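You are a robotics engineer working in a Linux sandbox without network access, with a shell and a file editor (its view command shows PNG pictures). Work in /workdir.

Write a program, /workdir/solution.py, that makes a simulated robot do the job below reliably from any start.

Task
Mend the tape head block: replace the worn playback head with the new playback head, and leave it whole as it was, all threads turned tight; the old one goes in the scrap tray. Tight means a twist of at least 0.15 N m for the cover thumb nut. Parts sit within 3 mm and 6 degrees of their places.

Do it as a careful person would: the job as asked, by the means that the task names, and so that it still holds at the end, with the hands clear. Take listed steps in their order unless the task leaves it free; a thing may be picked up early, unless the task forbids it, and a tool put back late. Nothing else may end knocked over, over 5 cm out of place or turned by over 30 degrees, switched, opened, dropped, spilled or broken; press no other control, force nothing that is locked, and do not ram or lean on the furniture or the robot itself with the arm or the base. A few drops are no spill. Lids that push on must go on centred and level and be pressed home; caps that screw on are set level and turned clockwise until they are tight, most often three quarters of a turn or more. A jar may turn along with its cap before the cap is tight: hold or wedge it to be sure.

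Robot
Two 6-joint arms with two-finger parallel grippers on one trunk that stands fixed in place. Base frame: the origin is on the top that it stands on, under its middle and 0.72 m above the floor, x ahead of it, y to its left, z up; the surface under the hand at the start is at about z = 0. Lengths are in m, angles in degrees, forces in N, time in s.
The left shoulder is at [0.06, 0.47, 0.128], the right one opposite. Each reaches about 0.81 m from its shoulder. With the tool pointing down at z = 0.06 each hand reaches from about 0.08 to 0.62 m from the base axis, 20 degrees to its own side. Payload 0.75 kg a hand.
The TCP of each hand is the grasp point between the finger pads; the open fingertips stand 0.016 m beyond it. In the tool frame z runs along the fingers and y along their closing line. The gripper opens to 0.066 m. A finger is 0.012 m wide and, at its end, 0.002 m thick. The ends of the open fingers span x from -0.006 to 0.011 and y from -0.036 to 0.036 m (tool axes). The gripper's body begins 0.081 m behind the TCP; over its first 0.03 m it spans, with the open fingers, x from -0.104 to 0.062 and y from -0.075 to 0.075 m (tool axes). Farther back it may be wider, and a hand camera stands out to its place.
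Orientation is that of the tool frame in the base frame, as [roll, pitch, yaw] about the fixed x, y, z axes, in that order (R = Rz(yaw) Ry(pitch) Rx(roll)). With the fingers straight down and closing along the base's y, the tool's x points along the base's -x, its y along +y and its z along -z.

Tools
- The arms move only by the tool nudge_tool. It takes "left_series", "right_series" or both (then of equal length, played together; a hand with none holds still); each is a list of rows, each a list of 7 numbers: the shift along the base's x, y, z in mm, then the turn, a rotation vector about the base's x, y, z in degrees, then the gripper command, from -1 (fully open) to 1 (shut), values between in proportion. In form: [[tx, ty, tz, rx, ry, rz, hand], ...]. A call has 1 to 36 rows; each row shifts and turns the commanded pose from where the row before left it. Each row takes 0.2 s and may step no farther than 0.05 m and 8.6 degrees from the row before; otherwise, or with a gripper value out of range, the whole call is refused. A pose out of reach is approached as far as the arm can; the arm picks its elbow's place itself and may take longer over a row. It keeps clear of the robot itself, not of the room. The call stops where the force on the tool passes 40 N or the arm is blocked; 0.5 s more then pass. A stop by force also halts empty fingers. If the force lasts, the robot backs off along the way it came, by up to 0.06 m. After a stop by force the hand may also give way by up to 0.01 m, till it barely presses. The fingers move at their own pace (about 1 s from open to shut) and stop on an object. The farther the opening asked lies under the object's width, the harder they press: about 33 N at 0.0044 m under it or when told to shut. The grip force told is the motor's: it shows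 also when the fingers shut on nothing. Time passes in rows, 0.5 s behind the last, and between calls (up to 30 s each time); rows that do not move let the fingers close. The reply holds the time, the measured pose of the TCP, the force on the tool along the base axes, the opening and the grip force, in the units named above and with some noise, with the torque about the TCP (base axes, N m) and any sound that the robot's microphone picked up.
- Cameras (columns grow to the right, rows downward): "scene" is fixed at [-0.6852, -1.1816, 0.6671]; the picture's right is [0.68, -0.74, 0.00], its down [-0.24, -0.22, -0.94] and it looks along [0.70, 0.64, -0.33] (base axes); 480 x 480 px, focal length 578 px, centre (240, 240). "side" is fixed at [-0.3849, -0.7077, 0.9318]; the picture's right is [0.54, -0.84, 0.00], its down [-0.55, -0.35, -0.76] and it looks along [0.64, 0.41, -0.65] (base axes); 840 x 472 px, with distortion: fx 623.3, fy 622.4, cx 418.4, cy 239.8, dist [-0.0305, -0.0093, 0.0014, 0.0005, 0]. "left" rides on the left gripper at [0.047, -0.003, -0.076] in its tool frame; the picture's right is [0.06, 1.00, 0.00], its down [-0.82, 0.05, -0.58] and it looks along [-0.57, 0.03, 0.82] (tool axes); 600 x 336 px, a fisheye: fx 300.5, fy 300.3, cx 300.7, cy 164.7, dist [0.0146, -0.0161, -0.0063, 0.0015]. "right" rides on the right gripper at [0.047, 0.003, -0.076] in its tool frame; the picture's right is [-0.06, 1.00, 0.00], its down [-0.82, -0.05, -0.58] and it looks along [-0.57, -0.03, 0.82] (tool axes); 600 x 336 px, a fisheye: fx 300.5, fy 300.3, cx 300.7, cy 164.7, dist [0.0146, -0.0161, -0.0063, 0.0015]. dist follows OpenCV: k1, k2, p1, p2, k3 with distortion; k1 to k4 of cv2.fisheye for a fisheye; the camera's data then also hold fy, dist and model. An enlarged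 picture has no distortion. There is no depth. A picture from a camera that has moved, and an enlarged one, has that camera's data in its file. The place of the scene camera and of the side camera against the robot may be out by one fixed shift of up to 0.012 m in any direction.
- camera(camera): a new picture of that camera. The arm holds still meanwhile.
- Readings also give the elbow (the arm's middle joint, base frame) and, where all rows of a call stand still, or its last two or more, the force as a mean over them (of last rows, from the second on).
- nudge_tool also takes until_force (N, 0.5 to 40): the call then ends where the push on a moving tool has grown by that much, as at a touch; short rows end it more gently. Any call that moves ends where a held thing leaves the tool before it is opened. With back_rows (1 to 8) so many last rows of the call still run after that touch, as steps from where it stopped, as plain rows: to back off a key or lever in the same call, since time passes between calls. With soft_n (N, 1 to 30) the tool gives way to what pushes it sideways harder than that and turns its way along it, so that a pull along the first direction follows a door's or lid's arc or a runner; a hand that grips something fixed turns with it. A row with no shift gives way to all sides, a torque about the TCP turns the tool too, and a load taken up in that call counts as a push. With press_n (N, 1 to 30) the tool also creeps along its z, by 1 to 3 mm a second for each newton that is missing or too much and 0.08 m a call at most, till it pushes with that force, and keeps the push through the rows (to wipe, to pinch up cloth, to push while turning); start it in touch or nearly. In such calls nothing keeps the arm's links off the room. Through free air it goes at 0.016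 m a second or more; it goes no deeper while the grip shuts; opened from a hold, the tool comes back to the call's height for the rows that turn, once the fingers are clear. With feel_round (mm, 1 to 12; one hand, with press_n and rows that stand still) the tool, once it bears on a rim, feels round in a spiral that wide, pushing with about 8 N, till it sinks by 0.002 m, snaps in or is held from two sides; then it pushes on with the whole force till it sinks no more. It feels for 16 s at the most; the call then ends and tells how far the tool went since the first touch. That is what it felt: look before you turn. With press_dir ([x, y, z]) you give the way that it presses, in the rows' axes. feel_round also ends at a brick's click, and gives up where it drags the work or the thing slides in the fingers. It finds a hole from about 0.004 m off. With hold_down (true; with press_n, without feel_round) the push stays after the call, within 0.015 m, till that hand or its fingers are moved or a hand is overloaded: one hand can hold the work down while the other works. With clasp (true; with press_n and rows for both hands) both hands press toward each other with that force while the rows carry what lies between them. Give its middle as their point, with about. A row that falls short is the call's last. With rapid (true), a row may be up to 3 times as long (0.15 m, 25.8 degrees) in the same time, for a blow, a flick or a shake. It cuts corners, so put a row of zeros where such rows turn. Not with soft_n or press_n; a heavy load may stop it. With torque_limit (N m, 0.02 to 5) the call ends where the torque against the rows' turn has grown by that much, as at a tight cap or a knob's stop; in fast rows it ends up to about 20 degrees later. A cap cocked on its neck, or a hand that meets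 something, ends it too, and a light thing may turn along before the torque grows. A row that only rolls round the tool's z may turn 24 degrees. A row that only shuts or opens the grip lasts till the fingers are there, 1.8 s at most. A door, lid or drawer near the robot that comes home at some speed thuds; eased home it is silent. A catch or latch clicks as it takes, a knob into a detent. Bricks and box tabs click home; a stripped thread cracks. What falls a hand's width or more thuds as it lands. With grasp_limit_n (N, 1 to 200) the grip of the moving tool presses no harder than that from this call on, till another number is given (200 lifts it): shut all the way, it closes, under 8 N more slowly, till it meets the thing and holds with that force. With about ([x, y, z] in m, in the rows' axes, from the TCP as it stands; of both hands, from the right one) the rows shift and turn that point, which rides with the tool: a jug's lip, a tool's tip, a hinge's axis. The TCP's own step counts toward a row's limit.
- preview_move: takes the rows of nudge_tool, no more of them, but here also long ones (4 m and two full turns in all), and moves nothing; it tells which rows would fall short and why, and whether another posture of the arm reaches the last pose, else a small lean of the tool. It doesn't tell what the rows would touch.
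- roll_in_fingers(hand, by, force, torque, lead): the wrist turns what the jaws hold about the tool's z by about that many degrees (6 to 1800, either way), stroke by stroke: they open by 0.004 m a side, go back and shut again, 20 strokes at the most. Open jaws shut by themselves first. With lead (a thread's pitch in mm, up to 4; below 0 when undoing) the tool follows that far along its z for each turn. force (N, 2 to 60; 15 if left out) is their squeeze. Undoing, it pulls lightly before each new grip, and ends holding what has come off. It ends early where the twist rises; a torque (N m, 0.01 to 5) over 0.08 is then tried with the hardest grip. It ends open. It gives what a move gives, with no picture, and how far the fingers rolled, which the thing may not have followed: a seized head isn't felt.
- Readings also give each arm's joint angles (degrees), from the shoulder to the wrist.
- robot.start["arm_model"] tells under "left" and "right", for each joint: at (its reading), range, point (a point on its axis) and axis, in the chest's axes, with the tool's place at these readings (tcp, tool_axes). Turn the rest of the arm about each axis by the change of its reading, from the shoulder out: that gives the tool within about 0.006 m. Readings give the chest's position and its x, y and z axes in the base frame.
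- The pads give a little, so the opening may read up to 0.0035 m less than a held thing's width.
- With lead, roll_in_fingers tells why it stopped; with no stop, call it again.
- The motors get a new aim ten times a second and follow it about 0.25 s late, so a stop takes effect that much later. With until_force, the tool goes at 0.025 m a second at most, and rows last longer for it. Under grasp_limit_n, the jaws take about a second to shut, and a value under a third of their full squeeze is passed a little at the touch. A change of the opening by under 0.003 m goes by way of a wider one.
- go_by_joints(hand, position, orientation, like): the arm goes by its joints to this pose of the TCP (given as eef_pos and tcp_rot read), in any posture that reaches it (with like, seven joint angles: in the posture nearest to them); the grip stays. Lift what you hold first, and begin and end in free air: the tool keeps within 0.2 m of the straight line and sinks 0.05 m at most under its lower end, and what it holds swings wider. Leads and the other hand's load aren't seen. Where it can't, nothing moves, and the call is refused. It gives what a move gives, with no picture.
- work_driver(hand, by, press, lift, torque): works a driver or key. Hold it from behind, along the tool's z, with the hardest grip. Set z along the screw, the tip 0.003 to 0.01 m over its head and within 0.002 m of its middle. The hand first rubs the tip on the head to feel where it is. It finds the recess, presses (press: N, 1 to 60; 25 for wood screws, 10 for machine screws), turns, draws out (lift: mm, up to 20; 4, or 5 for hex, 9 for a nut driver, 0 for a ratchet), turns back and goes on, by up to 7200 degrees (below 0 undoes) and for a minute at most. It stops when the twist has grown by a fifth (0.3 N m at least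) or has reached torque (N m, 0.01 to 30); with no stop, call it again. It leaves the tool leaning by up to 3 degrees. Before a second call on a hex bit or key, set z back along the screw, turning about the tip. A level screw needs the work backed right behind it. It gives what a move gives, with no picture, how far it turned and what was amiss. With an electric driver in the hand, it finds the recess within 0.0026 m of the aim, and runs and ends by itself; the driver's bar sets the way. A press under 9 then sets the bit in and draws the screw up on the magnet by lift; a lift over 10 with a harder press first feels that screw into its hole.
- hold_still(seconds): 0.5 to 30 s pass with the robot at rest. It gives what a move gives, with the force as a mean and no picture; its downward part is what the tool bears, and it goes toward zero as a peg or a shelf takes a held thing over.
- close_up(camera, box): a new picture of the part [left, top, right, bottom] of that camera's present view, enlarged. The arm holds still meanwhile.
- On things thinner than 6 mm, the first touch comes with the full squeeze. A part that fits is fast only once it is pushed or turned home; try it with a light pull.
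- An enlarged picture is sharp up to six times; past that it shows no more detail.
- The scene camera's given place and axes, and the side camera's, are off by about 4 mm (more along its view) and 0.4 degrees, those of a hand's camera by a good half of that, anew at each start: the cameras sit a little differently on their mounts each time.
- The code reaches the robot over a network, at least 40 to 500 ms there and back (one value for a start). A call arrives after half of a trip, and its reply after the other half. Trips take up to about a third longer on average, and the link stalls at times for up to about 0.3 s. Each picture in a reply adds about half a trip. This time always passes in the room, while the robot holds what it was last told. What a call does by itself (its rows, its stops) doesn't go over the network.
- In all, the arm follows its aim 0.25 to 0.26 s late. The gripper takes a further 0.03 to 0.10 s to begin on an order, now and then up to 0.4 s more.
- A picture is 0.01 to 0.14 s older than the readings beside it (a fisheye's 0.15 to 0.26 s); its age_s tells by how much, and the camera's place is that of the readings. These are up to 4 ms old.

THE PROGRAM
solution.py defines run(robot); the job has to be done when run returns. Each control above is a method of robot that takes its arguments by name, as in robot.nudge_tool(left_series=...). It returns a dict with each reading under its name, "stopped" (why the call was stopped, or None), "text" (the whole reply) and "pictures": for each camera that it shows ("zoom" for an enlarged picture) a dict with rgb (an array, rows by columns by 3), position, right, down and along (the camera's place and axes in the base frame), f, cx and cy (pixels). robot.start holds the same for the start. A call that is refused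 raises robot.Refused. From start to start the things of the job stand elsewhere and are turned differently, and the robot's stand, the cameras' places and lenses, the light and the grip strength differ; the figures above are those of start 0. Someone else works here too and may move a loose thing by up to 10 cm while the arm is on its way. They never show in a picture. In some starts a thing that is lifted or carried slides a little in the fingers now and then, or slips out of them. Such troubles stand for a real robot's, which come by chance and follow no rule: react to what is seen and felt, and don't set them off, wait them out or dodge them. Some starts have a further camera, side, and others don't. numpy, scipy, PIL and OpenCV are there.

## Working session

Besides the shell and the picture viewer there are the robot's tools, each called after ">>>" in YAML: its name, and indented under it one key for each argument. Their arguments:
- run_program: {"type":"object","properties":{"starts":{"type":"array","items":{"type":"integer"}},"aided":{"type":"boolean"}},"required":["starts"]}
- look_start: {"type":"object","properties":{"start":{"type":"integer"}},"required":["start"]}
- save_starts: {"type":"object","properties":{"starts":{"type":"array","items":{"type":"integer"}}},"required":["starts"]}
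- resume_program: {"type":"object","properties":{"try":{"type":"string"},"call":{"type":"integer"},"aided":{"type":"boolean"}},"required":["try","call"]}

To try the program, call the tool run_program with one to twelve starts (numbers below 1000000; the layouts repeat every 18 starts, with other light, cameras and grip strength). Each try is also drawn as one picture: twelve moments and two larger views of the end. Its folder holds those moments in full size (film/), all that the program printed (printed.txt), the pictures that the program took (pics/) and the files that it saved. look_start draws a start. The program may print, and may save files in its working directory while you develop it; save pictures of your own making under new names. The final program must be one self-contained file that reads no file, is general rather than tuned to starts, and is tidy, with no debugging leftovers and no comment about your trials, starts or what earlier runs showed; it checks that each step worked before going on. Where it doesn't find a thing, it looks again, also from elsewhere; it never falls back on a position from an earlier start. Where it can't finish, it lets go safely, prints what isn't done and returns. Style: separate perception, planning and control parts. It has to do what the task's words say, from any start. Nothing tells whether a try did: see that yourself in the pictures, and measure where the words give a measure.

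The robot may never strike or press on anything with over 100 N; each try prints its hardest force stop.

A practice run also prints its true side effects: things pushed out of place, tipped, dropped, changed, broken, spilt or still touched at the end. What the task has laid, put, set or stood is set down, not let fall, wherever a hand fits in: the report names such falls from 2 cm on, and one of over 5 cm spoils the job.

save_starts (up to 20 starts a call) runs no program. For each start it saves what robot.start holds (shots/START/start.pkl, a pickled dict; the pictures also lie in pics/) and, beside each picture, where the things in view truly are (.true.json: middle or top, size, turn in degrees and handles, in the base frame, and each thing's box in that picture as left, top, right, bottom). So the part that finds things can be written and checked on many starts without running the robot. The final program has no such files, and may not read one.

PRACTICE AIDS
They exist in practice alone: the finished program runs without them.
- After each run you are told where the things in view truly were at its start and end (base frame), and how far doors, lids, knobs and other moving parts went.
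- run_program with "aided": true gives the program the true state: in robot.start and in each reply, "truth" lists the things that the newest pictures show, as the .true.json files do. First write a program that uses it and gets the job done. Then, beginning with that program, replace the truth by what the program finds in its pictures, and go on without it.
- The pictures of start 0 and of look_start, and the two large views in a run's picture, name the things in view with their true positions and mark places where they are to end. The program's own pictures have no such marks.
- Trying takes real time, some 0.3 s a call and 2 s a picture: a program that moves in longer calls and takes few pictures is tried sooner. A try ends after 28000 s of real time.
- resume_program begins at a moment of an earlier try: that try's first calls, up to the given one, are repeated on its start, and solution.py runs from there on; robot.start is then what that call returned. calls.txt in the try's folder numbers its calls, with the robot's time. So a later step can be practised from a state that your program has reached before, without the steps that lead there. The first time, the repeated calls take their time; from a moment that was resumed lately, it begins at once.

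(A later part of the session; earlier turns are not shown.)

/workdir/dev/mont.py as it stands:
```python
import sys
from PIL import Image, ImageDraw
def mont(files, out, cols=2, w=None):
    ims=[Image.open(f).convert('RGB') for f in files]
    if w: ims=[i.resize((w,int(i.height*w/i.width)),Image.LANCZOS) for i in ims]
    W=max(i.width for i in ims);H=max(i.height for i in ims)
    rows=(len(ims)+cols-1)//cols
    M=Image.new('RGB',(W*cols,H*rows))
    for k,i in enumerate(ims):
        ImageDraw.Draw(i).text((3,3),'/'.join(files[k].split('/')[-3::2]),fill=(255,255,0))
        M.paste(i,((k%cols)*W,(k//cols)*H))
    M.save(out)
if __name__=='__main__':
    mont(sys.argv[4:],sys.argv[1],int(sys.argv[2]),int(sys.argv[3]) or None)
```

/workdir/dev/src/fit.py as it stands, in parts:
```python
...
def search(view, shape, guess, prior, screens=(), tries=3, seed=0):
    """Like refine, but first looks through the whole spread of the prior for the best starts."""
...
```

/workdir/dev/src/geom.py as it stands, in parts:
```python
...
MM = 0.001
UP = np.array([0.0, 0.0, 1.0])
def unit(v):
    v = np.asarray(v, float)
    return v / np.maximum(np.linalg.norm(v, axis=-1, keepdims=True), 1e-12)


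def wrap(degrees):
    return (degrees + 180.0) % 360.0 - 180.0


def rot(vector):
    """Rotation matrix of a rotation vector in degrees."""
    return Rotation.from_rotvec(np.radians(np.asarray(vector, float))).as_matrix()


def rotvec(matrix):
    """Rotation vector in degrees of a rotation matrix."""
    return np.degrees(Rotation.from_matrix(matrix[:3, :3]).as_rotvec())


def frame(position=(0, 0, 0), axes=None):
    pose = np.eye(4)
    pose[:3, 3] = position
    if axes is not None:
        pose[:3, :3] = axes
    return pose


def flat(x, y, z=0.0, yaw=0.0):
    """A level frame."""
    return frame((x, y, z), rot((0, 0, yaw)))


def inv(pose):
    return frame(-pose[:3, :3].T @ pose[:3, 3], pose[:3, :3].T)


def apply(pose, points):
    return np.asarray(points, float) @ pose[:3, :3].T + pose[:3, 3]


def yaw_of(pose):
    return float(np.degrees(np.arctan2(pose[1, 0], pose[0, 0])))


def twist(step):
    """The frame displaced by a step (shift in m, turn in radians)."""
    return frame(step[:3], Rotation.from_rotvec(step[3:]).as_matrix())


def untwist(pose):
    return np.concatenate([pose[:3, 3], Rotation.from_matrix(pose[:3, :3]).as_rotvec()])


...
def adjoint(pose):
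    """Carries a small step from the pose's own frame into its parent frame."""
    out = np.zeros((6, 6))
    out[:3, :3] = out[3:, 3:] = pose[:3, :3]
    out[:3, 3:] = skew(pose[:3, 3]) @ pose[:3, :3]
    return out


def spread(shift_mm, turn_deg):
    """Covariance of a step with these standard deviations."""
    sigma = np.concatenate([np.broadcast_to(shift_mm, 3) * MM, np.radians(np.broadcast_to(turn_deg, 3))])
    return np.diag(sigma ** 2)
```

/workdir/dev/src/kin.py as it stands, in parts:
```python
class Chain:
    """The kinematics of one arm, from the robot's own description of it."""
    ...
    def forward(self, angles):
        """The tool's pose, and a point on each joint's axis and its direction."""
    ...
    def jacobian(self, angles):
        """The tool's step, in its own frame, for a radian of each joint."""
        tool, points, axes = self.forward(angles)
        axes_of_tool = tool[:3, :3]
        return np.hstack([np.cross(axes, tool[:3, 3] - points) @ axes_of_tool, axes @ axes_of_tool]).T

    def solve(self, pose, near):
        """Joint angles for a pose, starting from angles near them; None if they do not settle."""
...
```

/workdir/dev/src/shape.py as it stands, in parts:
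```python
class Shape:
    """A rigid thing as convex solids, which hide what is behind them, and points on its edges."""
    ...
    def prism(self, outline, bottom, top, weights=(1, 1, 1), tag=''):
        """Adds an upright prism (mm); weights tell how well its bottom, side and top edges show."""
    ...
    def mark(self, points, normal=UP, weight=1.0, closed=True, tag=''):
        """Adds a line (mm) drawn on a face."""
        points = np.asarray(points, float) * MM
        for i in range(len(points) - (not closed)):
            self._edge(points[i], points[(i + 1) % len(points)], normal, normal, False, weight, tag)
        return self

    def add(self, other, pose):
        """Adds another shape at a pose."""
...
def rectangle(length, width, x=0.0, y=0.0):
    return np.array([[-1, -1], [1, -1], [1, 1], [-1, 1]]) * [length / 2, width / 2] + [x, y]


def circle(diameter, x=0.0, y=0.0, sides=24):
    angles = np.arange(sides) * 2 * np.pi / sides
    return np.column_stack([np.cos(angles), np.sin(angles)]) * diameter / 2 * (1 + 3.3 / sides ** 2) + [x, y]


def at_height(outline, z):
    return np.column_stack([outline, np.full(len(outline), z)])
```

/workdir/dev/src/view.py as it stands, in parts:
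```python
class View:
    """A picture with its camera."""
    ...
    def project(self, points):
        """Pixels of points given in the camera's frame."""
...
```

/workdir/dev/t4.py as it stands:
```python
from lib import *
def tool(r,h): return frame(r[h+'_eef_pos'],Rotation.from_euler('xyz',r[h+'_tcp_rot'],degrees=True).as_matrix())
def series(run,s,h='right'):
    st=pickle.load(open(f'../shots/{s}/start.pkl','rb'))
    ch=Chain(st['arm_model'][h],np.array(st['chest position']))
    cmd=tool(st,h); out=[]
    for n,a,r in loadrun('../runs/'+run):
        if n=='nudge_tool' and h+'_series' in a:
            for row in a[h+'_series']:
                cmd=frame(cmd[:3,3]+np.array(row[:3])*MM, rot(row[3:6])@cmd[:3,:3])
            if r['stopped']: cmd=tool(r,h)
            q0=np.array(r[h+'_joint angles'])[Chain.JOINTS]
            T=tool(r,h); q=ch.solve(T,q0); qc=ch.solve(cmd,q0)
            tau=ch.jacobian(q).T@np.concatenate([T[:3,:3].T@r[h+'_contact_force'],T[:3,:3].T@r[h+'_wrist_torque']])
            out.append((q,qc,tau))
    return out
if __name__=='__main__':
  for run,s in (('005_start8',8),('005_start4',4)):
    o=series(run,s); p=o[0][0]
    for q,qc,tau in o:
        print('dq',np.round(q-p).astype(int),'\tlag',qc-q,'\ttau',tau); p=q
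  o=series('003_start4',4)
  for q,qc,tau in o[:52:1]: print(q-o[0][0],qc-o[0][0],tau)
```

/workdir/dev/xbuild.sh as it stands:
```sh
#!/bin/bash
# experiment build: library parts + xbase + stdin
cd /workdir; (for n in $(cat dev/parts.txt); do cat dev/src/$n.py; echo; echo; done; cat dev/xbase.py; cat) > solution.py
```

View /workdir/dev/m.png

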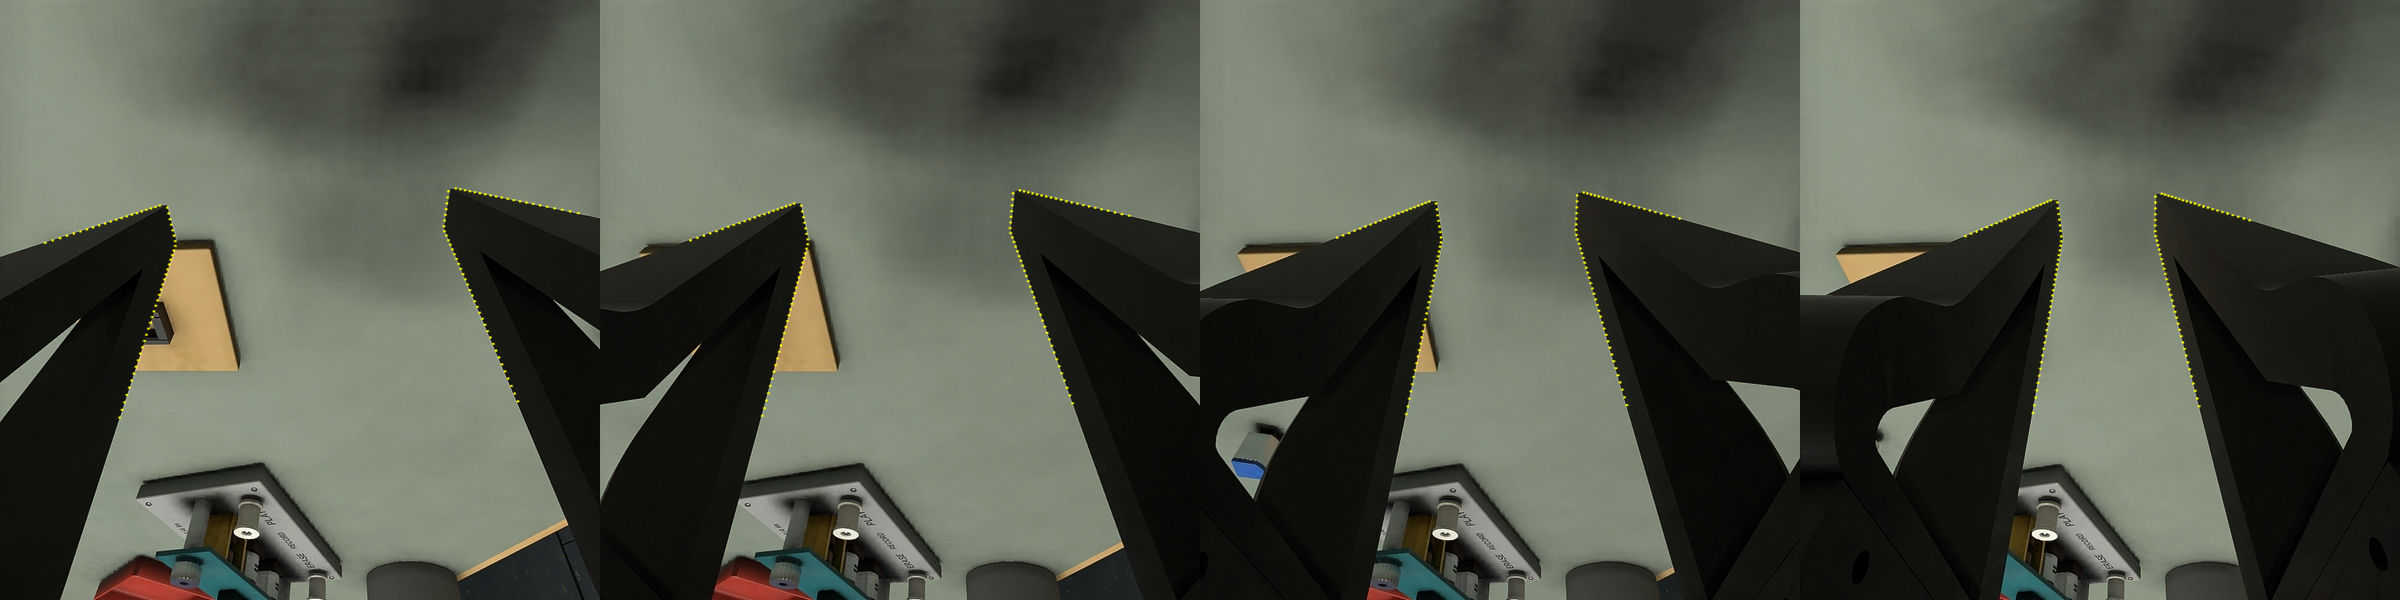

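```bash
cd /workdir/dev; python f1.py | tail -1
cat > src/models.py <<'EOF'
STUDS = (-88.0, 88.0)
PLAY = 48.0


def plate_shape():
    """The head block without the parts that come off."""
    shape = Shape(2.5).prism(rectangle(209.2, 119.1), 4.3, 15.8, (0.5, 0.5, 1), 'plate')
    for sx in (-1, 1):
        for sy in (-1, 1):
            shape.mark(at_height(circle(5.2, sx * 96.3, sy * 51.2, 12), 17.2), tag='screw')
        shape.prism(circle(20, sx * 80, -41), 41.3, 43.3, (0, 0, 1), 'guide')
        shape.mark(at_height(circle(8.45, sx * 80, -41, 12), 43.3), tag='guide hole')
        shape.prism(circle(16, sx * 80, -41), 17, 41.3, (0, 0, 0))
        shape.prism(circle(14, sx * 88, 0), 17, 58, (0, 0.5, 0), 'post')
    return shape


def cover_shape():
    shape = Shape(2.5).prism(rectangle(200, 47.7), 0.45, 4, (1, 1, 1), 'cover')
    return shape.prism(rectangle(54.5, 14.5), 4, 17.9, (0.5, 0.5, 0.5), 'handle')


def nut_shape():
    shape = Shape(2.0).prism(circle(20.6), 0.4, 15.2, (0.5, 0.5, 0.5), 'nut')
    return shape.mark(at_height(circle(6.7, sides=12), 15.2), tag='nut hole')


def shield_shape():
    return Shape(2.0).prism(rectangle(31, 31), 0.8, 39, (0.5, 0.5, 0.5), 'shield')


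def finger_shape(gap):
    """The outline of the fingertips as the hand's camera sees it, in the tool's frame."""
    shape, facing = Shape(1.5), unit([0.57, 0, -0.82])
    for side in (-1, 1):
        def spot(x, out, z):
            return x, side * (gap / MM / 2 + out), z
        shape.mark([spot(9.1, 0, 15.5), spot(-1.05, 0, 14.9), spot(-15.5, 3.9, -27.3)], facing, closed=False)
        shape.mark([spot(9.1, 1.1, 15.5), spot(14.7, 13.3, -12.6)], facing, closed=False)
    return shape


FINGER_PIECES = (
    ((9.1, 0, 15.5), (-1.05, 0, 14.9), (9.1, 1.1, 15.5), (-27.5, 7.1, -62), (20, 25, -39), (21.5, 4.5, -44)),
    ((21.5, 4.5, -44), (27, 5, -50), (27.5, 70, -50), (-27.5, 7.1, -62), (-10, 70, -70), (25, 5, -66)),
)


def finger_mask(view, tool_in_camera, gap):
    """Which pixels the fingers cover."""
    mask = np.zeros(view.rgb.shape[:2], np.uint8)
    for side in (-1, 1):
        for piece in FINGER_PIECES:
            corners = (np.array(piece) * MM + [0, gap / 2, 0]) * [1, side, 1]
            steps = np.linspace(0, 1, 8)[:, None, None, None]
            points = apply(tool_in_camera, (corners * steps + corners[:, None] * (1 - steps)).reshape(-1, 3))
            pixels = view.project(points[points[:, 2] > 0.004])
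            cv2.fillConvexPoly(mask, cv2.convexHull(np.rint(np.clip(pixels, -4000, 4000)).astype(np.int32)), 1)
    reach = 2 * int(2 + view.focal[0] / 200) + 1
    return cv2.dilate(mask, cv2.getStructuringElement(cv2.MORPH_ELLIPSE, (reach, reach))) > 0
EOF
cat > src/world.py <<'EOF'
class World:
    """A Kalman filter over the errors of the arms and cameras and the poses of the things."""

    def __init__(self):
        self.values, self.slots = {}, {}
        self.covariance = np.zeros((0, 0))

    def __getitem__(self, name):
        return self.values[name]

    def __contains__(self, name):
        return name in self.values

    def declare(self, name, value, covariance):
        """Takes in a pose or a vector, forgetting what was known of it."""
        if name not in self.slots:
            size = len(self.covariance)
            self.slots[name] = slice(size, size + len(covariance))
            self.covariance = np.pad(self.covariance, (0, len(covariance)))
        slot = self.slots[name]
        self.values[name] = value
        self.covariance[slot, :] = self.covariance[:, slot] = 0
        self.covariance[slot, slot] = covariance

    def loosen(self, name, covariance):
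        self.covariance[self.slots[name], self.slots[name]] += covariance

    def _matrix(self, slopes):
        matrix = np.zeros((6, len(self.covariance)))
        for name, slope in slopes.items():
            matrix[:, self.slots[name]] += slope
        return matrix

    def expect(self, model):
        """The pose that a model of a measurement predicts, and its covariance."""
        pose, slopes = model(self.values)
        matrix = self._matrix(slopes)
        return pose, matrix @ self.covariance @ matrix.T

    def learn(self, model, measured, noise):
        """Takes in a measured pose."""
        values, change = self.values, np.zeros(len(self.covariance))
        for _ in range(3):
            pose, slopes = model(values)
            matrix = self._matrix(slopes)
            gain = np.linalg.solve(matrix @ self.covariance @ matrix.T + noise, matrix @ self.covariance).T
            change = gain @ (untwist(inv(pose) @ measured) + matrix @ change)
            values = {name: value @ twist(change[self.slots[name]]) if value.ndim == 2
                      else value + change[self.slots[name]] for name, value in self.values.items()}
        rest = np.eye(len(change)) - gain @ matrix
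        self.values, self.covariance = values, rest @ self.covariance @ rest.T + gain @ noise @ gain.T


class Limb:
    """Where an arm and its camera truly are, given what the motors read."""

    def __init__(self, side, start, world):
        self.side, self.world = side, world
        self.chain = Chain(start['arm_model'][side], np.array(start['chest position']))
        self.joints, self.mount = side + ' joints', side + ' mount'
        world.declare(self.joints, np.zeros(8), np.diag(np.radians([2, 2, 2, 2, 2, 2, 4, 4]) ** 2))
        world.declare(self.mount, inv(tool_reading(start, side)) @ View(start['pictures'][side]).pose, spread(2.2, 0.25))

    def error_slopes(self, angles):
        """How each joint's error grows with its offset and with the give of shoulder and elbow under weight."""
        tool, points, axes = self.chain.forward(angles)
        levers = np.sum(np.cross(tool[:3, 3] - 0.09 * tool[:3, 2] - points, -UP) * axes, 1)
        return np.hstack([np.eye(6), np.diag(levers)[:, 1:3]])

    def true_angles(self, angles, values=None):
        return angles + np.degrees(self.error_slopes(angles) @ (values or self.world.values)[self.joints])

    def tool(self, angles):
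        return self.chain.forward(self.true_angles(angles))[0]

    def angles_for(self, pose):
        """The readings at which the tool truly has this pose; None if it is out of reach."""
        true = self.chain.reach(pose)
        if true is None:
            return None
        angles = true
        for _ in range(3):
            angles = angles + true - self.true_angles(angles)
        return angles

    def sight_of(self, name, angles):
        """The model of a thing's pose in the camera's frame."""
        def model(values):
            true = self.true_angles(angles, values)
            in_tool = inv(self.chain.forward(true)[0]) @ values[name]
            in_camera = inv(values[self.mount]) @ in_tool
            joints = -adjoint(inv(in_tool)) @ self.chain.jacobian(true) @ self.error_slopes(angles)
            return in_camera, {name: np.eye(6), self.mount: -adjoint(inv(in_camera)), self.joints: joints}
        return model

    def sight_of_fingers(self, values):
        return inv(values[self.mount]), {self.mount: -adjoint(values[self.mount])}


def tool_reading(reply, side):
    axes = Rotation.from_euler('xyz', reply[side + '_tcp_rot'], degrees=True).as_matrix()
    return frame(reply[side + '_eef_pos'], axes)
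EOF
python - <<'EOF'
import pickle,numpy as np
st=pickle.load(open('/workdir/shots/0/start.pkl','rb'))
np.set_printoptions(precision=4,suppress=True)
for h in ('right','left'):
  for k,v in st['arm_model'][h].items(): print(k,np.array(v).tolist())
EOF
```

```text
36 [ 0.19 -0.2  -1.78  0.95] [1.92 1.71 2.11 0.03]
at [24.34, -14.33, 0.0, 92.14, -0.04, 102.79, 24.24]
range [[-175.0, 175.0], [-104.0, 70.0], [0.0, 0.0], [2.0, 178.0], [-175.0, 175.0], [-105.0, 126.0], [-175.0, 175.0]]
point [[0.06, -0.47, -0.048], [0.06, -0.47, 0.0], [0.06, -0.47, 0.0], [0.0449, -0.4768, 0.3054], [0.2231, -0.3962, 0.3476], [0.3121, -0.356, 0.3688], [0.3111, -0.3565, 0.264]]
axis [[0.0, 0.0, 1.0], [-0.4122, 0.9111, 0.0], [0.0, 0.0, 0.0], [-0.4122, 0.9111, 0.0], [0.8906, 0.4029, 0.211], [-0.412, 0.9112, -0.0008], [-0.0093, -0.005, -0.9999]]
slides [False, False, False, False, False, False, False]
tcp [0.3103, -0.357, 0.169]
tool_axes [[-1.0, -0.0007, 0.0085], [-0.0008, 1.0, -0.005], [-0.0085, -0.005, -1.0]]
at [0.12, -2.76, 0.0, 81.03, -0.06, 102.34, 0.15]
range [[-175.0, 175.0], [-104.0, 70.0], [0.0, 0.0], [2.0, 178.0], [-175.0, 175.0], [-105.0, 126.0], [-175.0, 175.0]]
point [[0.06, 0.47, -0.048], [0.06, 0.47, 0.0], [0.06, 0.47, 0.0], [0.1051, 0.4699, 0.3026], [0.3009, 0.4695, 0.3432], [0.3988, 0.4693, 0.3635], [0.3977, 0.4694, 0.2588]]
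axis [[0.0, 0.0, -1.0], [0.0022, 1.0, 0.0], [0.0, 0.0, 0.0], [0.0022, 1.0, 0.0], [-0.9791, 0.0021, -0.2032], [0.002, 1.0, 0.001], [0.0107, -0.001, 0.9999]]
slides [False, False, False, False, False, False, False]
tcp [0.3967, 0.4695, 0.1638]
tool_axes [[-1.0, -0.0015, 0.0099], [-0.0014, 1.0, 0.001], [-0.0099, 0.001, -1.0]]
```

```bash
cd /workdir/dev; cat >> src/kin.py <<'EOF'

    def reach(self, pose, margin=2.0):
        """Joint angles for a pose with the elbow up; None if it lies beyond the joints' ranges."""
        wrist = apply(pose @ inv(self.tool), self.points[4])
        bearing = [np.degrees(np.arctan2(*(point - self.shoulder)[1::-1])) for point in (wrist, self.points[4])]
        angles = np.array([self.rest[0] + wrap(bearing[0] - bearing[1]) * self.axes[0, 2], 20, 80, 0, 80, 0])
        tool, _, axes = self.forward(angles)
        angles[5] = yaw_of(inv(tool) @ pose) * axes[5] @ tool[:3, 2]
        angles = self.solve(pose, angles)
        if angles is None:
            return None
        angles = wrap(angles)
        inside = np.all((angles > self.limits[:, 0] + margin) & (angles < self.limits[:, 1] - margin))
        return angles if inside else None
EOF
cat > xbase.py <<'EOF'
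import pickle
np.set_printoptions(precision=2, suppress=True, linewidth=200)
LOG=[]
def down(p, heading, lean=0):
    return frame(p, rot((0,0,heading))@rot((0,-lean,0))@np.diag([-1.,1,-1]))
class X:
    def __init__(s, robot):
        s.r=robot; s.last=robot.start; s.n=0; s.w=World()
        s.limb={h:Limb(h,robot.start,s.w) for h in ('left','right')}
        s.aim={h:tool_reading(robot.start,h) for h in s.limb}; s.g={'left':-1,'right':-1}
        s.seen={h:None for h in s.limb}; s.fit=[]
        s.parts={'nut0':1,'nut1':1,'cover':1,'shield':1}
    def call(s,name,**k):
        r=getattr(s.r,name)(**k); s.n+=1
        if 'time' in r: s.last=r
        LOG.append((name,k,{a:(b if a!='pictures' else {c:{e:f for e,f in d.items() if e!='rgb'} for c,d in b.items()}) for a,b in r.items()}))
        return r
    def save(s): pickle.dump(LOG,open('log.pkl','wb')); pickle.dump(s.fit,open('fits.pkl','wb'))
    def q(s,h): return s.limb[h].chain.solve(tool_reading(s.last,h),np.array(s.last[h+'_joint angles'])[Chain.JOINTS])
    def qaim(s,h): return s.limb[h].chain.solve(s.aim[h],s.q(h))
    def tool(s,h): return s.limb[h].tool(s.q(h))
    def show(s,h,tag=''):
        l=s.last; T=inv(s.w['block'])@s.tool(h) if 'block' in s.w else s.tool(h)
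        print(f"#{s.n} {tag} t={l['time']} inblock={T[:3,3]*1000} tilt={np.degrees(T[:2,2])} lag={s.qaim(h)-s.q(h)} F={l[h+'_contact_force']} T={l[h+'_wrist_torque']} gap={l[h+'_finger_gap']} gf={l[h+'_grasp_force']} stop={l['stopped']}")
    def play(s,h,poses,**k):
        rows=[]; a=s.aim[h]
        for b in poses:
            rows.append([*((b[:3,3]-a[:3,3])*1000),*rotvec(b[:3,:3]@a[:3,:3].T),s.g[h]]); a=b
        rows=[[float(v) for v in r] for r in rows]
        while rows:
            r=s.call('nudge_tool',**{h+'_series':rows[:36]},**k); rows=rows[36:]
            if r['stopped']: s.aim[h]=tool_reading(r,h); return r
        s.aim[h]=a
        return r
    def path(s,h,qs,step=0.04,rstep=8):
        ch=s.limb[h].chain; out=[]; a=s.qaim(h)
        for b in qs:
            n=1
            while True:
                P=[ch.forward(a+(b-a)*k/n)[0] for k in range(n+1)]
                d=np.array([untwist(inv(u)@v) for u,v in zip(P,P[1:])])
                m=max(np.linalg.norm(d[:,:3],axis=1).max()/step,np.degrees(np.linalg.norm(d[:,3:],axis=1).max())/rstep)
                if m<=1: break
                n=max(n+1,int(n*m))
            out+=P[1:]; a=b
        return out
    def go(s,h,*targets,**k):
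        return s.play(h,s.path(h,[s.limb[h].angles_for(T) for T in targets]),**k)
    def travel(s,h,T,z=0.16):
        a=s.tool(h).copy(); a[2,3]=max(a[2,3],z); b=T.copy(); b[2,3]=max(b[2,3],z)
        return s.go(h,a,b,T)
    def grip(s,h,gap,**k):
        s.g[h]=float(np.clip(1-gap/33.0,-1,1)); return s.play(h,[s.aim[h]],**k)
    def settle(s,h,T,tol=0.5,n=5,rise=0.02,verbose=False):
        """repeat the same approach from above, shifted by the miss"""
        L=s.limb[h]; goal=L.angles_for(T); up=L.angles_for(frame(T[:3,3]-rise*T[:3,2],T[:3,:3]))-goal
        back=np.where(np.abs(up)>1.0,up,0)+np.array([0.8,0,0,1.2,0,1.0])
        shift=np.zeros(6)
        for i in range(n):
            s.play(h,[L.chain.forward(goal+shift+back*k)[0] for k in (1.3,1.3,0.66,0.33,0,0)])
            e=untwist(inv(T)@s.tool(h))
            if verbose: print('   settle',e[:3]*1000,np.degrees(e[3:]),goal-s.q(h),'shift',shift)
            if np.linalg.norm(e[:3])<tol*MM and np.degrees(np.abs(e[3:]).max())<0.5: break
            shift=shift+(goal-s.q(h))*(1 if i==0 else 0.7)
        return e
    def shift(s,h,d,n=1,still=1,**k):
        a=s.aim[h]; R=(tool_reading(s.last,h)[:3,:3]@s.tool(h)[:3,:3].T)
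        P=[frame(a[:3,3]+R@np.array(d)*MM*(i+1)/n,a[:3,:3]) for i in range(n)]
        return s.play(h,P+P[-1:]*still,**k)
    def truth(s,name): return [t for t in s.last['truth'] if t['name']==name]
    def park(s,h):
        T=s.tool(h).copy(); T[2,3]=max(T[2,3],0.27)
        s.go(h,T,down([0.26,0.45*(1 if h=='left' else -1),0.30],0))
    def view(s,h,box=(100,0,500,336)):
        v=View(s.call('close_up',camera=h,box=list(box))['pictures']['zoom'])
        v.blocked=finger_mask(v,inv(s.w[s.limb[h].mount]),s.last[h+'_finger_gap'])
        return v
    def fingers(s,h,v):
        L=s.limb[h]; b=v.blocked; v.blocked=b*False
        g,C=s.w.expect(L.sight_of_fingers); f=search(v,finger_shape(s.last[h+'_finger_gap']),g,C*2+spread(0.3,0.02)); v.blocked=b
        s.w.learn(L.sight_of_fingers,f.pose,f.covariance+spread(0.2,0.05)); print('fingers',round(f.support,2),s.w[L.mount][:3,3]*1000)
    def shape(s):
        S=plate_shape()
        if s.parts['cover']: S.add(cover_shape(),frame((0,0,0.058)))
        if s.parts['shield']: S.add(shield_shape(),frame((PLAY*MM,0,0.017)))
        for k in (0,1):
            if s.parts[f'nut{k}']: S.add(nut_shape(),frame((STUDS[k]*MM,0,0.062)))
        return S
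    def block(s,h,v=None,learn=True):
        L=s.limb[h]; v=v or s.view(h); q=s.q(h)
        if s.seen[h] is not None:
            s.w.loosen(L.joints,np.diag(np.r_[np.radians(0.008)**2*np.abs(q-s.seen[h]),0,0]))
        s.seen[h]=q; s.w.loosen('block',spread((0.2,0.2,0),(0,0,0.05)))
        m=L.sight_of('block',q); g,C=s.w.expect(m)
        f=search(v,s.shape(),g,C*2+spread(1,0.3))
        e=untwist(inv(g)@f.pose)
        if f.support>0.55 and learn: s.w.learn(m,f.pose,f.covariance+spread(0.1,0.03))
        s.fit.append((s.n,f.pose,s.w[L.mount],s.last[h+'_finger_gap'],dict(s.parts),s.w.expect(m)[0]))
        print(f'#{s.n} block sup={f.support:.2f} n={f.count:.0f} innov={e[:3]*1000} {np.degrees(e[3:])} -> {s.w["block"][:3,3]*1000} {yaw_of(s.w["block"]):.1f}')
        return f
    def at(s,x,y,z,heading=90,lean=0): return s.w['block']@down(np.array([x,y,z])*MM,heading,lean)
    def begin(s,h):
        pl=s.truth('head block plate')[0]
        s.w.declare('block',flat(*pl['centre'][:2],0,pl['yaw']),spread((4,4,0.3),(0.05,0.05,1.5)))
        s.park('left' if h=='right' else 'right'); s.park(h)
        s.travel(h,s.at(0,45,170),0.2); v=s.view(h); s.fingers(h,v); s.block(h,v)
        for a in ((50,35,140,130),(-30,45,150,50)):
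            s.go(h,s.at(*a)); s.block(h)
EOF
echo "geom shape view fit kin models world" > parts.txt
cd ..; cat <<'EOF' | dev/xbuild.sh
def run(robot):
    x=X(robot); h='right'
    try:
        x.begin(h)
        x.grip(h,40)
        x.go(h,x.at(88,0,130)); x.settle(h,x.at(88,0,105),verbose=True); x.block(h)
        x.settle(h,x.at(88,0,100),verbose=True); x.block(h); x.show(h,'hover')
        x.shift(h,[0,0,-19],n=3); x.show(h,'down'); x.block(h)
        r=x.call('roll_in_fingers',hand=h,by=-1800,force=25,lead=-1.0); print(r['text']); x.show(h,'rolled'); x.block(h,learn=False)
        r=x.call('preview_move',right_series=[[0,0,0,0,0,0,1]]); print(r['text'], r.keys())
        x.call('close_up',camera='side',box=[250,250,450,400])
    finally: x.save()
EOF
```

```text
(no output)
```

>>> run_program:
  starts: [4]
  aided: true

```text
start 4: the program crashed; ended at 0 s after 0 calls; force stops 0; side effects: none; picture: runs/007_start4/film.png
truly, at the start (base frame, m): head block plate middle [0.248, -0.1, 0.037], turned -102.0 degrees; tape guide middle [0.224, -0.013, 0.032], turned -102.0 degrees; tape guide middle [0.191, -0.17, 0.032], turned -102.0 degrees; hum shield middle [0.238, -0.147, 0.037], turned -102.0 degrees; head cover middle [0.248, -0.1, 0.067], turned -102.0 degrees; erase head middle [0.258, -0.053, 0.035], turned -102.0 degrees; record head middle [0.248, -0.1, 0.035], turned -102.0 degrees; playback head middle [0.371, -0.088, 0.016], turned 86.0 degrees; cover thumb nut middle [0.266, -0.013, 0.069], turned -102.0 degrees; cover thumb nut middle [0.23, -0.186, 0.069], turned -102.0 degrees; worn playback head middle [0.238, -0.147, 0.035], turned -102.0 degrees; scrap top [0.266, 0.114, 0.004], turned -85.0 degrees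; scrap tray middle [0.266, 0.114, 0.011], turned -85.0 degrees; head block leaflet middle [0.559, -0.466, 0.133], turned -104.0 degrees; spare head board middle [0.344, -0.298, 0.009], turned -85.0 degrees
truly, at the end (base frame, m): head block plate middle [0.248, -0.1, 0.037], turned -102.0 degrees; tape guide middle [0.224, -0.013, 0.032], turned -102.0 degrees; tape guide middle [0.191, -0.17, 0.032], turned -102.0 degrees; hum shield middle [0.238, -0.147, 0.037], turned -102.0 degrees; head cover middle [0.248, -0.1, 0.067], turned -102.0 degrees; erase head middle [0.258, -0.053, 0.035], turned -102.0 degrees; record head middle [0.248, -0.1, 0.035], turned -102.0 degrees; playback head middle [0.371, -0.088, 0.016], turned 86.0 degrees; cover thumb nut middle [0.266, -0.013, 0.069], turned -102.0 degrees; cover thumb nut middle [0.23, -0.186, 0.069], turned -102.0 degrees; worn playback head middle [0.238, -0.147, 0.035], turned -102.0 degrees; scrap top [0.266, 0.114, 0.004], turned -85.0 degrees; scrap tray middle [0.266, 0.114, 0.011], turned -85.0 degrees; head block leaflet middle [0.559, -0.466, 0.133], turned -104.0 degrees; spare head board middle [0.344, -0.298, 0.009], turned -85.0 degrees
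Traceback (most recent call last):
  File "solution.py", line 686, in run
    x.begin(h)
    ~~~~~~~^^^
  File "solution.py", line 679, in begin
    s.park('left' if h=='right' else 'right'); s.park(h)
    ~~~~~~^^^^^^^^^^^^^^^^^^^^^^^^^^^^^^^^^^^
  File "solution.py", line 647, in park
    s.go(h,T,down([0.26,0.45*(1 if h=='left' else -1),0.30],0))
    ~~~~^^^^^^^^^^^^^^^^^^^^^^^^^^^^^^^^^^^^^^^^^^^^^^^^^^^^^^^
  File "solution.py", line 622, in go
    return s.play(h,s.path(h,[s.limb[h].angles_for(T) for T in targets]),**k)
                    ~~~~~~^^^^^^^^^^^^^^^^^^^^^^^^^^^^^^^^^^^^^^^^^^^^^^
  File "solution.py", line 614, in path
    P=[ch.forward(a+(b-a)*k/n)[0] for k in range(n+1)]
                     ~^~
TypeError: unsupported operand type(s) for -: 'NoneType' and 'float'
```

```bash
cd /workdir/dev; cat > a1.py <<'EOF'
from lib import *
exec(open('xbase.py').read())
st=pickle.load(open('../shots/4/start.pkl','rb'))
for h in ('left','right'):
    ch=Chain(st['arm_model'][h],np.array(st['chest position']))
    T=tool_reading(st,h); print(T[:3,3],st[h+'_joint angles'],ch.reach(T),ch.reach(down([0.26,0.45*(1 if h=='left' else -1),0.30],0)),ch.limits.T)
    print(ch.solve(down([0.26,0.45*(1 if h=='left' else -1),0.30],0),ch.rest))
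EOF
python a1.py
```

```text
[0.29 0.01 0.22] [63.6, 40.6, 0.0, 28.7, 0.0, 111.5, 63.5] [ 63.58  40.39  29.08   0.09 111.34  63.47] [  5.68 -28.03 102.76   0.   105.3    5.64] [[-175. -104.    2. -175. -105. -175.]
 [ 175.   70.  178.  175.  126.  175.]]
[  5.68 -28.03 102.76   0.   105.3    5.64]
[ 0.39 -0.38  0.26] [14.5, -2.8, 0.0, 87.6, -0.1, 95.9, 14.4] [14.56 -2.82 87.56 -0.13 95.96 14.4 ] [  5.73 -28.   102.76   0.01 105.29   5.69] [[-175. -104.    2. -175. -105. -175.]
 [ 175.   70.  178.  175.  126.  175.]]
[  5.73 -28.   102.76   0.01 105.29   5.69]
```

```bash
cd /workdir; python - <<'EOF'
s=open('dev/xbase.py').read()
a=s.index("        T=s.tool(h).copy(); T[2,3]=max(T[2,3],0.27)"); b=s.index("    def view(")
s=s[:a]+"""        q=s.limb[h].angles_for(down([0.26,0.45*(1 if h=='left' else -1),0.30],0)); m=q.copy(); m[[0,5]]=s.q(h)[[0,5]]
        s.play(h,s.path(h,[m,q]))
"""+s[b:]
open('dev/xbase.py','w').write(s)
r=open('solution.py').read(); open('/tmp/run.py','w').write(r[r.index('def run(robot)'):])
EOF
dev/xbuild.sh < /tmp/run.py
```

```text
(no output)
```

>>> run_program:
  starts: [4]
  aided: true

```text
start 4: the program ran to its end; ended at 112 s after 26 calls; force stops 0; side effects: none; picture: runs/008_start4/film.png
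truly, at the start (base frame, m): head block plate middle [0.248, -0.1, 0.037], turned -102.0 degrees; tape guide middle [0.224, -0.013, 0.032], turned -102.0 degrees; tape guide middle [0.191, -0.17, 0.032], turned -102.0 degrees; hum shield middle [0.238, -0.147, 0.037], turned -102.0 degrees; head cover middle [0.248, -0.1, 0.067], turned -102.0 degrees; erase head middle [0.258, -0.053, 0.035], turned -102.0 degrees; record head middle [0.248, -0.1, 0.035], turned -102.0 degrees; playback head middle [0.371, -0.088, 0.016], turned 86.0 degrees; cover thumb nut middle [0.266, -0.013, 0.069], turned -102.0 degrees; cover thumb nut middle [0.23, -0.186, 0.069], turned -102.0 degrees; worn playback head middle [0.238, -0.147, 0.035], turned -102.0 degrees; scrap top [0.266, 0.114, 0.004], turned -85.0 degrees; scrap tray middle [0.266, 0.114, 0.011], turned -85.0 degrees; head block leaflet middle [0.559, -0.466, 0.133], turned -104.0 degrees; spare head board middle [0.344, -0.298, 0.009], turned -85.0 degrees
truly, at the end (base frame, m): head block plate middle [0.248, -0.1, 0.037], turned -102.0 degrees; tape guide middle [0.224, -0.013, 0.032], turned -102.0 degrees; tape guide middle [0.191, -0.17, 0.032], turned -102.0 degrees; hum shield middle [0.238, -0.147, 0.037], turned -102.0 degrees; head cover middle [0.248, -0.1, 0.067], turned -102.0 degrees; erase head middle [0.257, -0.053, 0.035], turned -102.0 degrees; record head middle [0.248, -0.1, 0.035], turned -102.0 degrees; playback head middle [0.371, -0.088, 0.016], turned 86.0 degrees; cover thumb nut middle [0.266, -0.013, 0.069], turned -102.0 degrees; cover thumb nut middle [0.23, -0.186, 0.071], turned 115.0 degrees; worn playback head middle [0.238, -0.147, 0.035], turned -102.0 degrees; scrap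 top [0.266, 0.114, 0.004], turned -85.0 degrees; spare head board middle [0.344, -0.298, 0.009], turned -85.0 degrees; scrap tray middle [0.266, 0.114, 0.011], turned -85.0 degrees; head block leaflet middle [0.559, -0.466, 0.133], turned -104.0 degrees; brown carton left bottom flap middle [0.258, -0.18, -0.352], turned to 0.0 degrees (shut 90.0, open 0.0)
truly, parts that move: brown carton left bottom flap turns from 90 (shut) to 0 (open) degrees: 0 at the start, 0 to 0 on the way, 0 at the end
sup=0.80 n=367 innov=[ 0.23  0.06 -0.18] [ 0.18 -0.08 -0.06] -> [247.13 -99.56  -0.  ] -102.4
   settle [ 1.94  0.17 -4.34] [-0.14 -0.53  0.19] [-0.61  0.61  0.17  0.51 -0.49 -1.02] shift [0. 0. 0. 0. 0. 0.]
   settle [-0.21 -0.44 -2.58] [ 0.02 -0.21 -0.1 ] [-0.07  0.3   0.18  0.23 -0.43 -0.07] shift [-0.61  0.61  0.17  0.51 -0.49 -1.02]
   settle [ 0.05 -0.5   0.13] [-0.08 -0.22 -0.18] [-0.09  0.16 -0.23  0.21  0.21  0.  ] shift [-0.66  0.82  0.3   0.67 -0.79 -1.06]
   settle [ 0.37 -0.   -0.81] [-0.27  0.18  0.31] [ 0.09  0.21 -0.09 -0.28  0.08 -0.09] shift [-0.72  0.94  0.14  0.82 -0.64 -1.06]
   settle [ 0.02 -0.2  -0.09] [ 0.12 -0.22 -0.18] [-0.14  0.01  0.    0.27 -0.06 -0.08] shift [-0.66  1.09  0.08  0.62 -0.59 -1.13]
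#20 block sup=0.79 n=351 innov=[-0.04  0.05  0.09] [ 0.14 -0.06 -0.03] -> [247.17 -99.38  -0.  ] -102.4
#20 hover t=38.5 inblock=[ 88.28   0.05 100.05] tilt=[0.11 0.2 ] lag=[-0.8   1.1   0.08  0.89 -0.65 -1.2 ] F=[0.3, 1.2, 3.6] T=[-0.15, 0.13, -0.03] gap=0.0397 gf=0.0 stop=None
#21 down t=41.2 inblock=[88.43  1.5  81.11] tilt=[0.12 0.26] lag=[-0.68  1.23 -0.06  0.92 -0.63 -1.14] F=[0.3, 1.5, 3.3] T=[-0.13, 0.13, -0.08] gap=0.0397 gf=0.0 stop=None
#22 block sup=0.71 n=294 innov=[0.14 0.3  0.29] [ 0.14 -0.11 -0.06] -> [247.54 -98.77   0.02] -102.4
time: 109.5
left_eef_pos: [0.2597, 0.4502, 0.3103]
left_tcp_rot: [-178.7, 0.1, 179.9]
left_contact_force: [0.1, -0.2, -0.1]
left_mean force: [0.12, -0.08, -0.18]
left_wrist_torque: [0.01, 0.03, 0.04]
left_finger_gap: 0.0662
left_grasp_force: 0.0
left_joint angles: [4.4, -27.7, 0.0, 100.5, 1.3, 107.0, 4.7]
left_elbow: [-0.0266, 0.4762, 0.4219]
right_eef_pos: [0.223, -0.1836, 0.0825]
right_tcp_rot: [178.5, -1.6, 32.7]
right_contact_force: [0.1, 2.6, 1.4]
right_mean force: [0.49, 1.2, 0.56]
right_wrist_torque: [-0.16, 0.08, -0.03]
right_finger_gap: 0.0655
right_grasp_force: 0.0
right_joint angles: [61.6, 0.9, 0.0, 118.0, -2.5, 60.4, -149.9]
right_elbow: [0.0906, -0.4122, 0.4267]
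chest position: [0.0, -0.0001, 0.128]
chest axes: [[1.0, 0.0, 0.0], [0.0, 1.0, 0.0], [0.0, 0.0, 1.0]]
fingers rolled: -580.0
strokes: 4
#23 rolled t=109.5 inblock=[92.03 -4.6  82.53] tilt=[1.08 0.14] lag=[  -1.62    1.75   -0.38    1.2    -1.71 -139.15] F=[0.1, 2.6, 1.4] T=[-0.16, 0.08, -0.03] gap=0.0655 gf=0.0 stop=None
#24 block sup=0.65 n=263 innov=[-0.16  0.38 -0.66] [ 0.08 -0.04  0.07] -> [247.54 -98.77   0.02] -102.4
every row is in reach dict_keys(['stopped', 'text', 'every row is in reach', 'truth', 'pictures'])
```

```bash
cd /workdir; head -12 runs/008_start4/printed.txt; ls runs/008_start4/pics; python dev/mont.py dev/m.png 3 600 $(ls runs/008_start4/pics/*zoom.png | tail -6)
```

```text
fingers 0.99 [ 49.74   1.56 -78.85]
#4 block sup=0.75 n=345 innov=[-7.41  3.25 -1.87] [1.88 0.64 0.77] -> [247.19 -99.74  -0.  ] -102.2
#6 block sup=0.81 n=317 innov=[ 0.53  0.28 -0.22] [0.5  0.09 0.03] -> [247.43 -99.16   0.01] -102.1
#8 block sup=0.80 n=314 innov=[ 0.21  0.52 -0.75] [0.09 0.02 0.07] -> [ 246.96 -100.     -0.  ] -102.4
   settle [ 1.96  0.7  -6.23] [-0.24 -0.72 -0.11] [-0.73  0.75  0.4   0.67 -0.7  -0.89] shift [0. 0. 0. 0. 0. 0.]
   settle [ 0.09 -1.64 -0.44] [0.04 0.09 0.22] [ 0.12  0.27 -0.24 -0.08 -0.1  -0.07] shift [-0.73  0.75  0.4   0.67 -0.7  -0.89]
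   settle [0.21 0.14 0.28] [-0.16 -0.02  0.22] [-0.02  0.06 -0.13 -0.03  0.23 -0.23] shift [-0.65  0.94  0.23  0.61 -0.77 -0.93]
#14 block sup=0.80 n=367 innov=[ 0.23  0.06 -0.18] [ 0.18 -0.08 -0.06] -> [247.13 -99.56  -0.  ] -102.4
   settle [ 1.94  0.17 -4.34] [-0.14 -0.53  0.19] [-0.61  0.61  0.17  0.51 -0.49 -1.02] shift [0. 0. 0. 0. 0. 0.]
   settle [-0.21 -0.44 -2.58] [ 0.02 -0.21 -0.1 ] [-0.07  0.3   0.18  0.23 -0.43 -0.07] shift [-0.61  0.61  0.17  0.51 -0.49 -1.02]
   settle [ 0.05 -0.5   0.13] [-0.08 -0.22 -0.18] [-0.09  0.16 -0.23  0.21  0.21  0.  ] shift [-0.66  0.82  0.3   0.67 -0.79 -1.06]
   settle [ 0.37 -0.   -0.81] [-0.27  0.18  0.31] [ 0.09  0.21 -0.09 -0.28  0.08 -0.09] shift [-0.72  0.94  0.14  0.82 -0.64 -1.06]
000_left.json
000_left.png
000_right.json
000_right.png
000_scene.json
000_scene.png
000_side.json
000_side.png
005_zoom.json
005_zoom.png
008_zoom.json
008_zoom.png
010_zoom.json
010_zoom.png
018_zoom.json
018_zoom.png
026_zoom.json
026_zoom.png
028_zoom.json
028_zoom.png
031_zoom.json
031_zoom.png
033_zoom.json
033_zoom.png
```

View /workdir/dev/m.png

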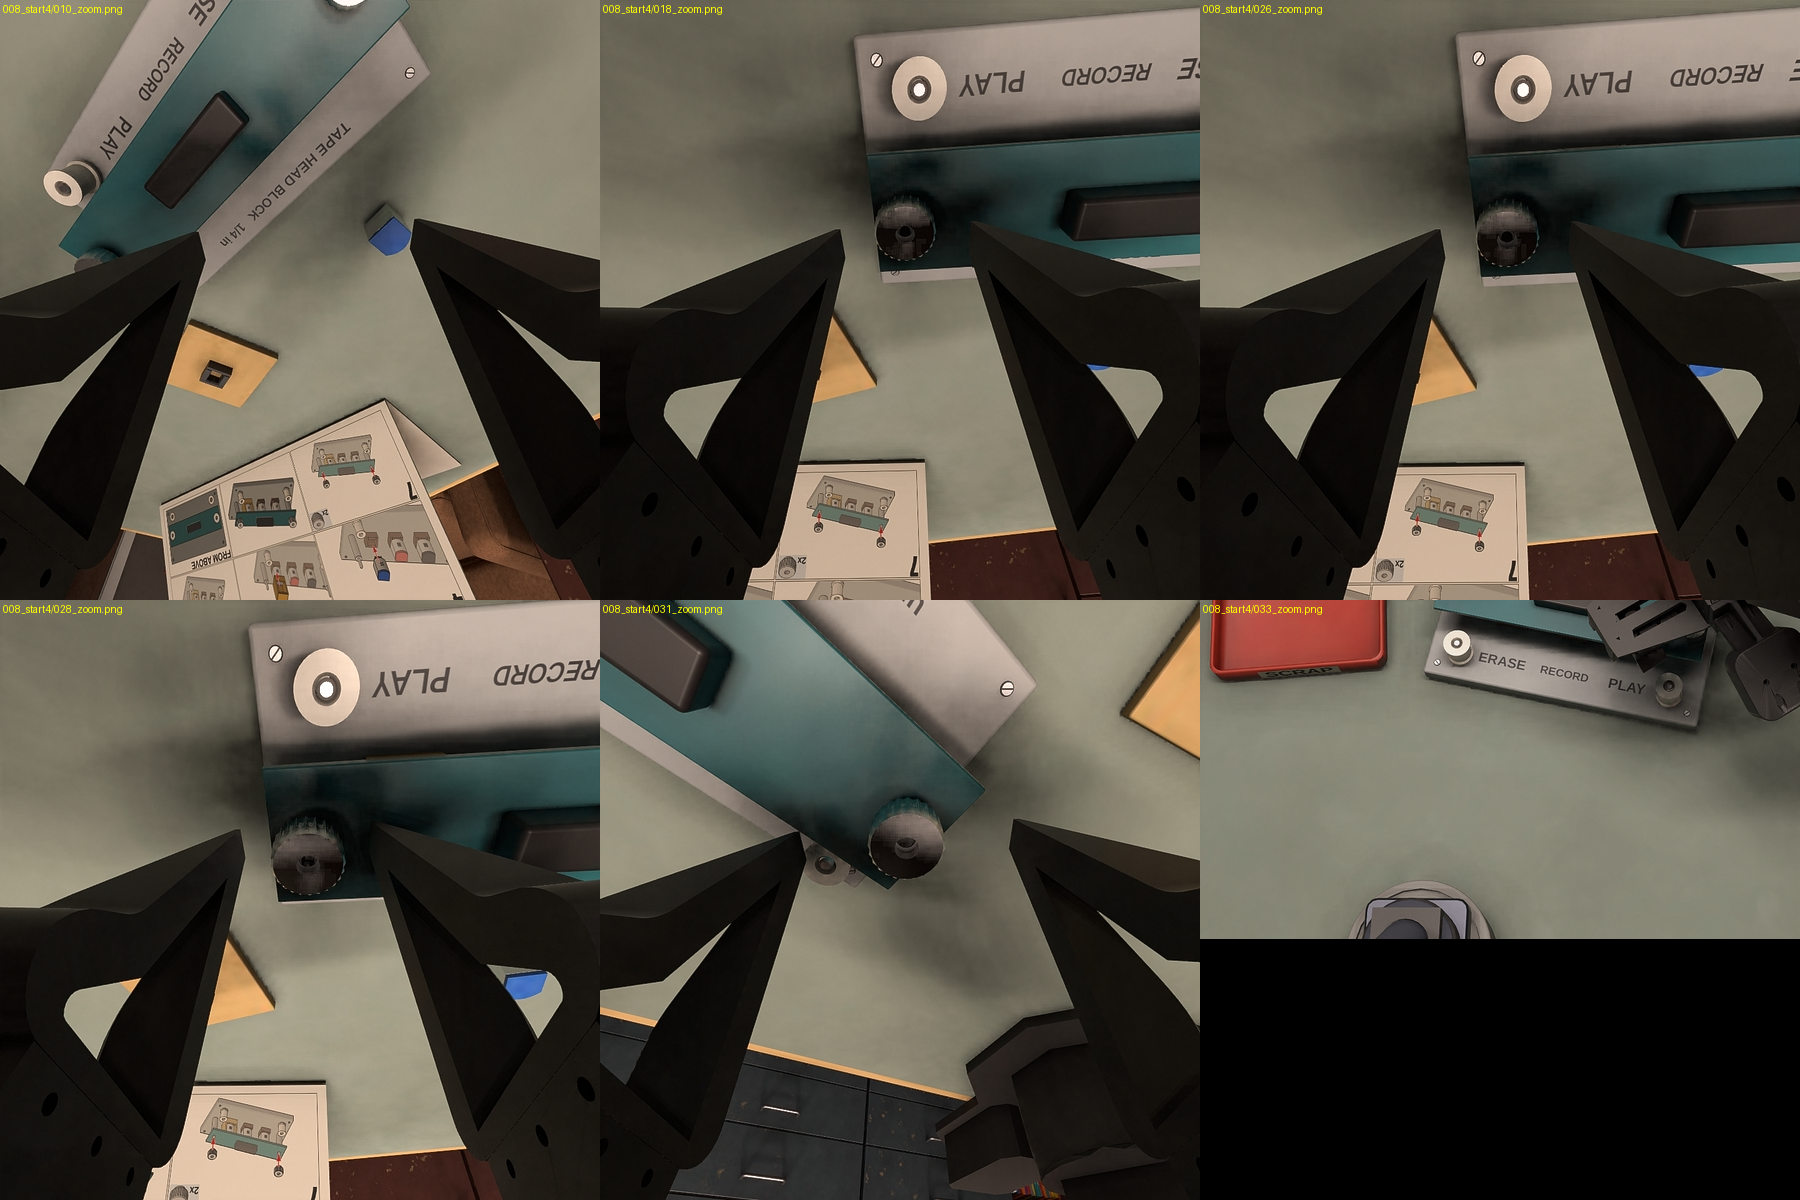

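```bash
cd /workdir; cat >> dev/xbase.py <<'EOF'
    def spin(s,h,deg,dz=0.0,step=20,**k):
        """turn the last joint; deg>0 counter-clockwise seen from above"""
        n=int(np.ceil(abs(deg)/step)); a=s.aim[h]
        return s.play(h,[a@frame((0,0,-dz*MM*i/n),rot((0,0,-deg*i/n))) for i in range(1,n+1)],**k)
    def tr(s,*names):
        for t in s.last_truth():
            if t['name'] in names: print('   ',t['name'],apply(inv(s.B),t['centre'])*1000,wrap(t['yaw']-yaw_of(s.B)))
    def last_truth(s): return LOG[-1][2]['truth']
EOF
sed -i "s/^        s.w.declare('block',flat(\*pl\['centre'\]\[:2\],0,pl\['yaw'\]),/        s.B=flat(*pl['centre'][:2],0,pl['yaw']); s.w.declare('block',s.B,/" dev/xbase.py
cat <<'EOF' | dev/xbuild.sh
def run(robot):
    x=X(robot); h='right'
    try:
        x.begin(h)
        x.grip(h,36)
        hd=-45
        x.go(h,x.at(88,0,130,hd)); x.block(h); x.settle(h,x.at(88,0,100,hd)); x.block(h); x.show(h,'hover')
        x.shift(h,[0,0,-19],n=3); x.show(h,'down'); print(x.q(h))
        for k in range(6):
            x.grip(h,0,grasp_limit_n=30); x.show(h,'grip')
            x.spin(h,300,0.83); x.show(h,'turn'); x.view(h); x.tr('cover thumb nut')
            x.shift(h,[0,0,4],n=2); x.show(h,'pull'); x.view(h); x.tr('cover thumb nut')
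            x.shift(h,[0,0,-4],n=2)
            x.grip(h,32); x.spin(h,-300); x.show(h,'back')
    finally: x.save()
EOF
```

```text
(no output)
```

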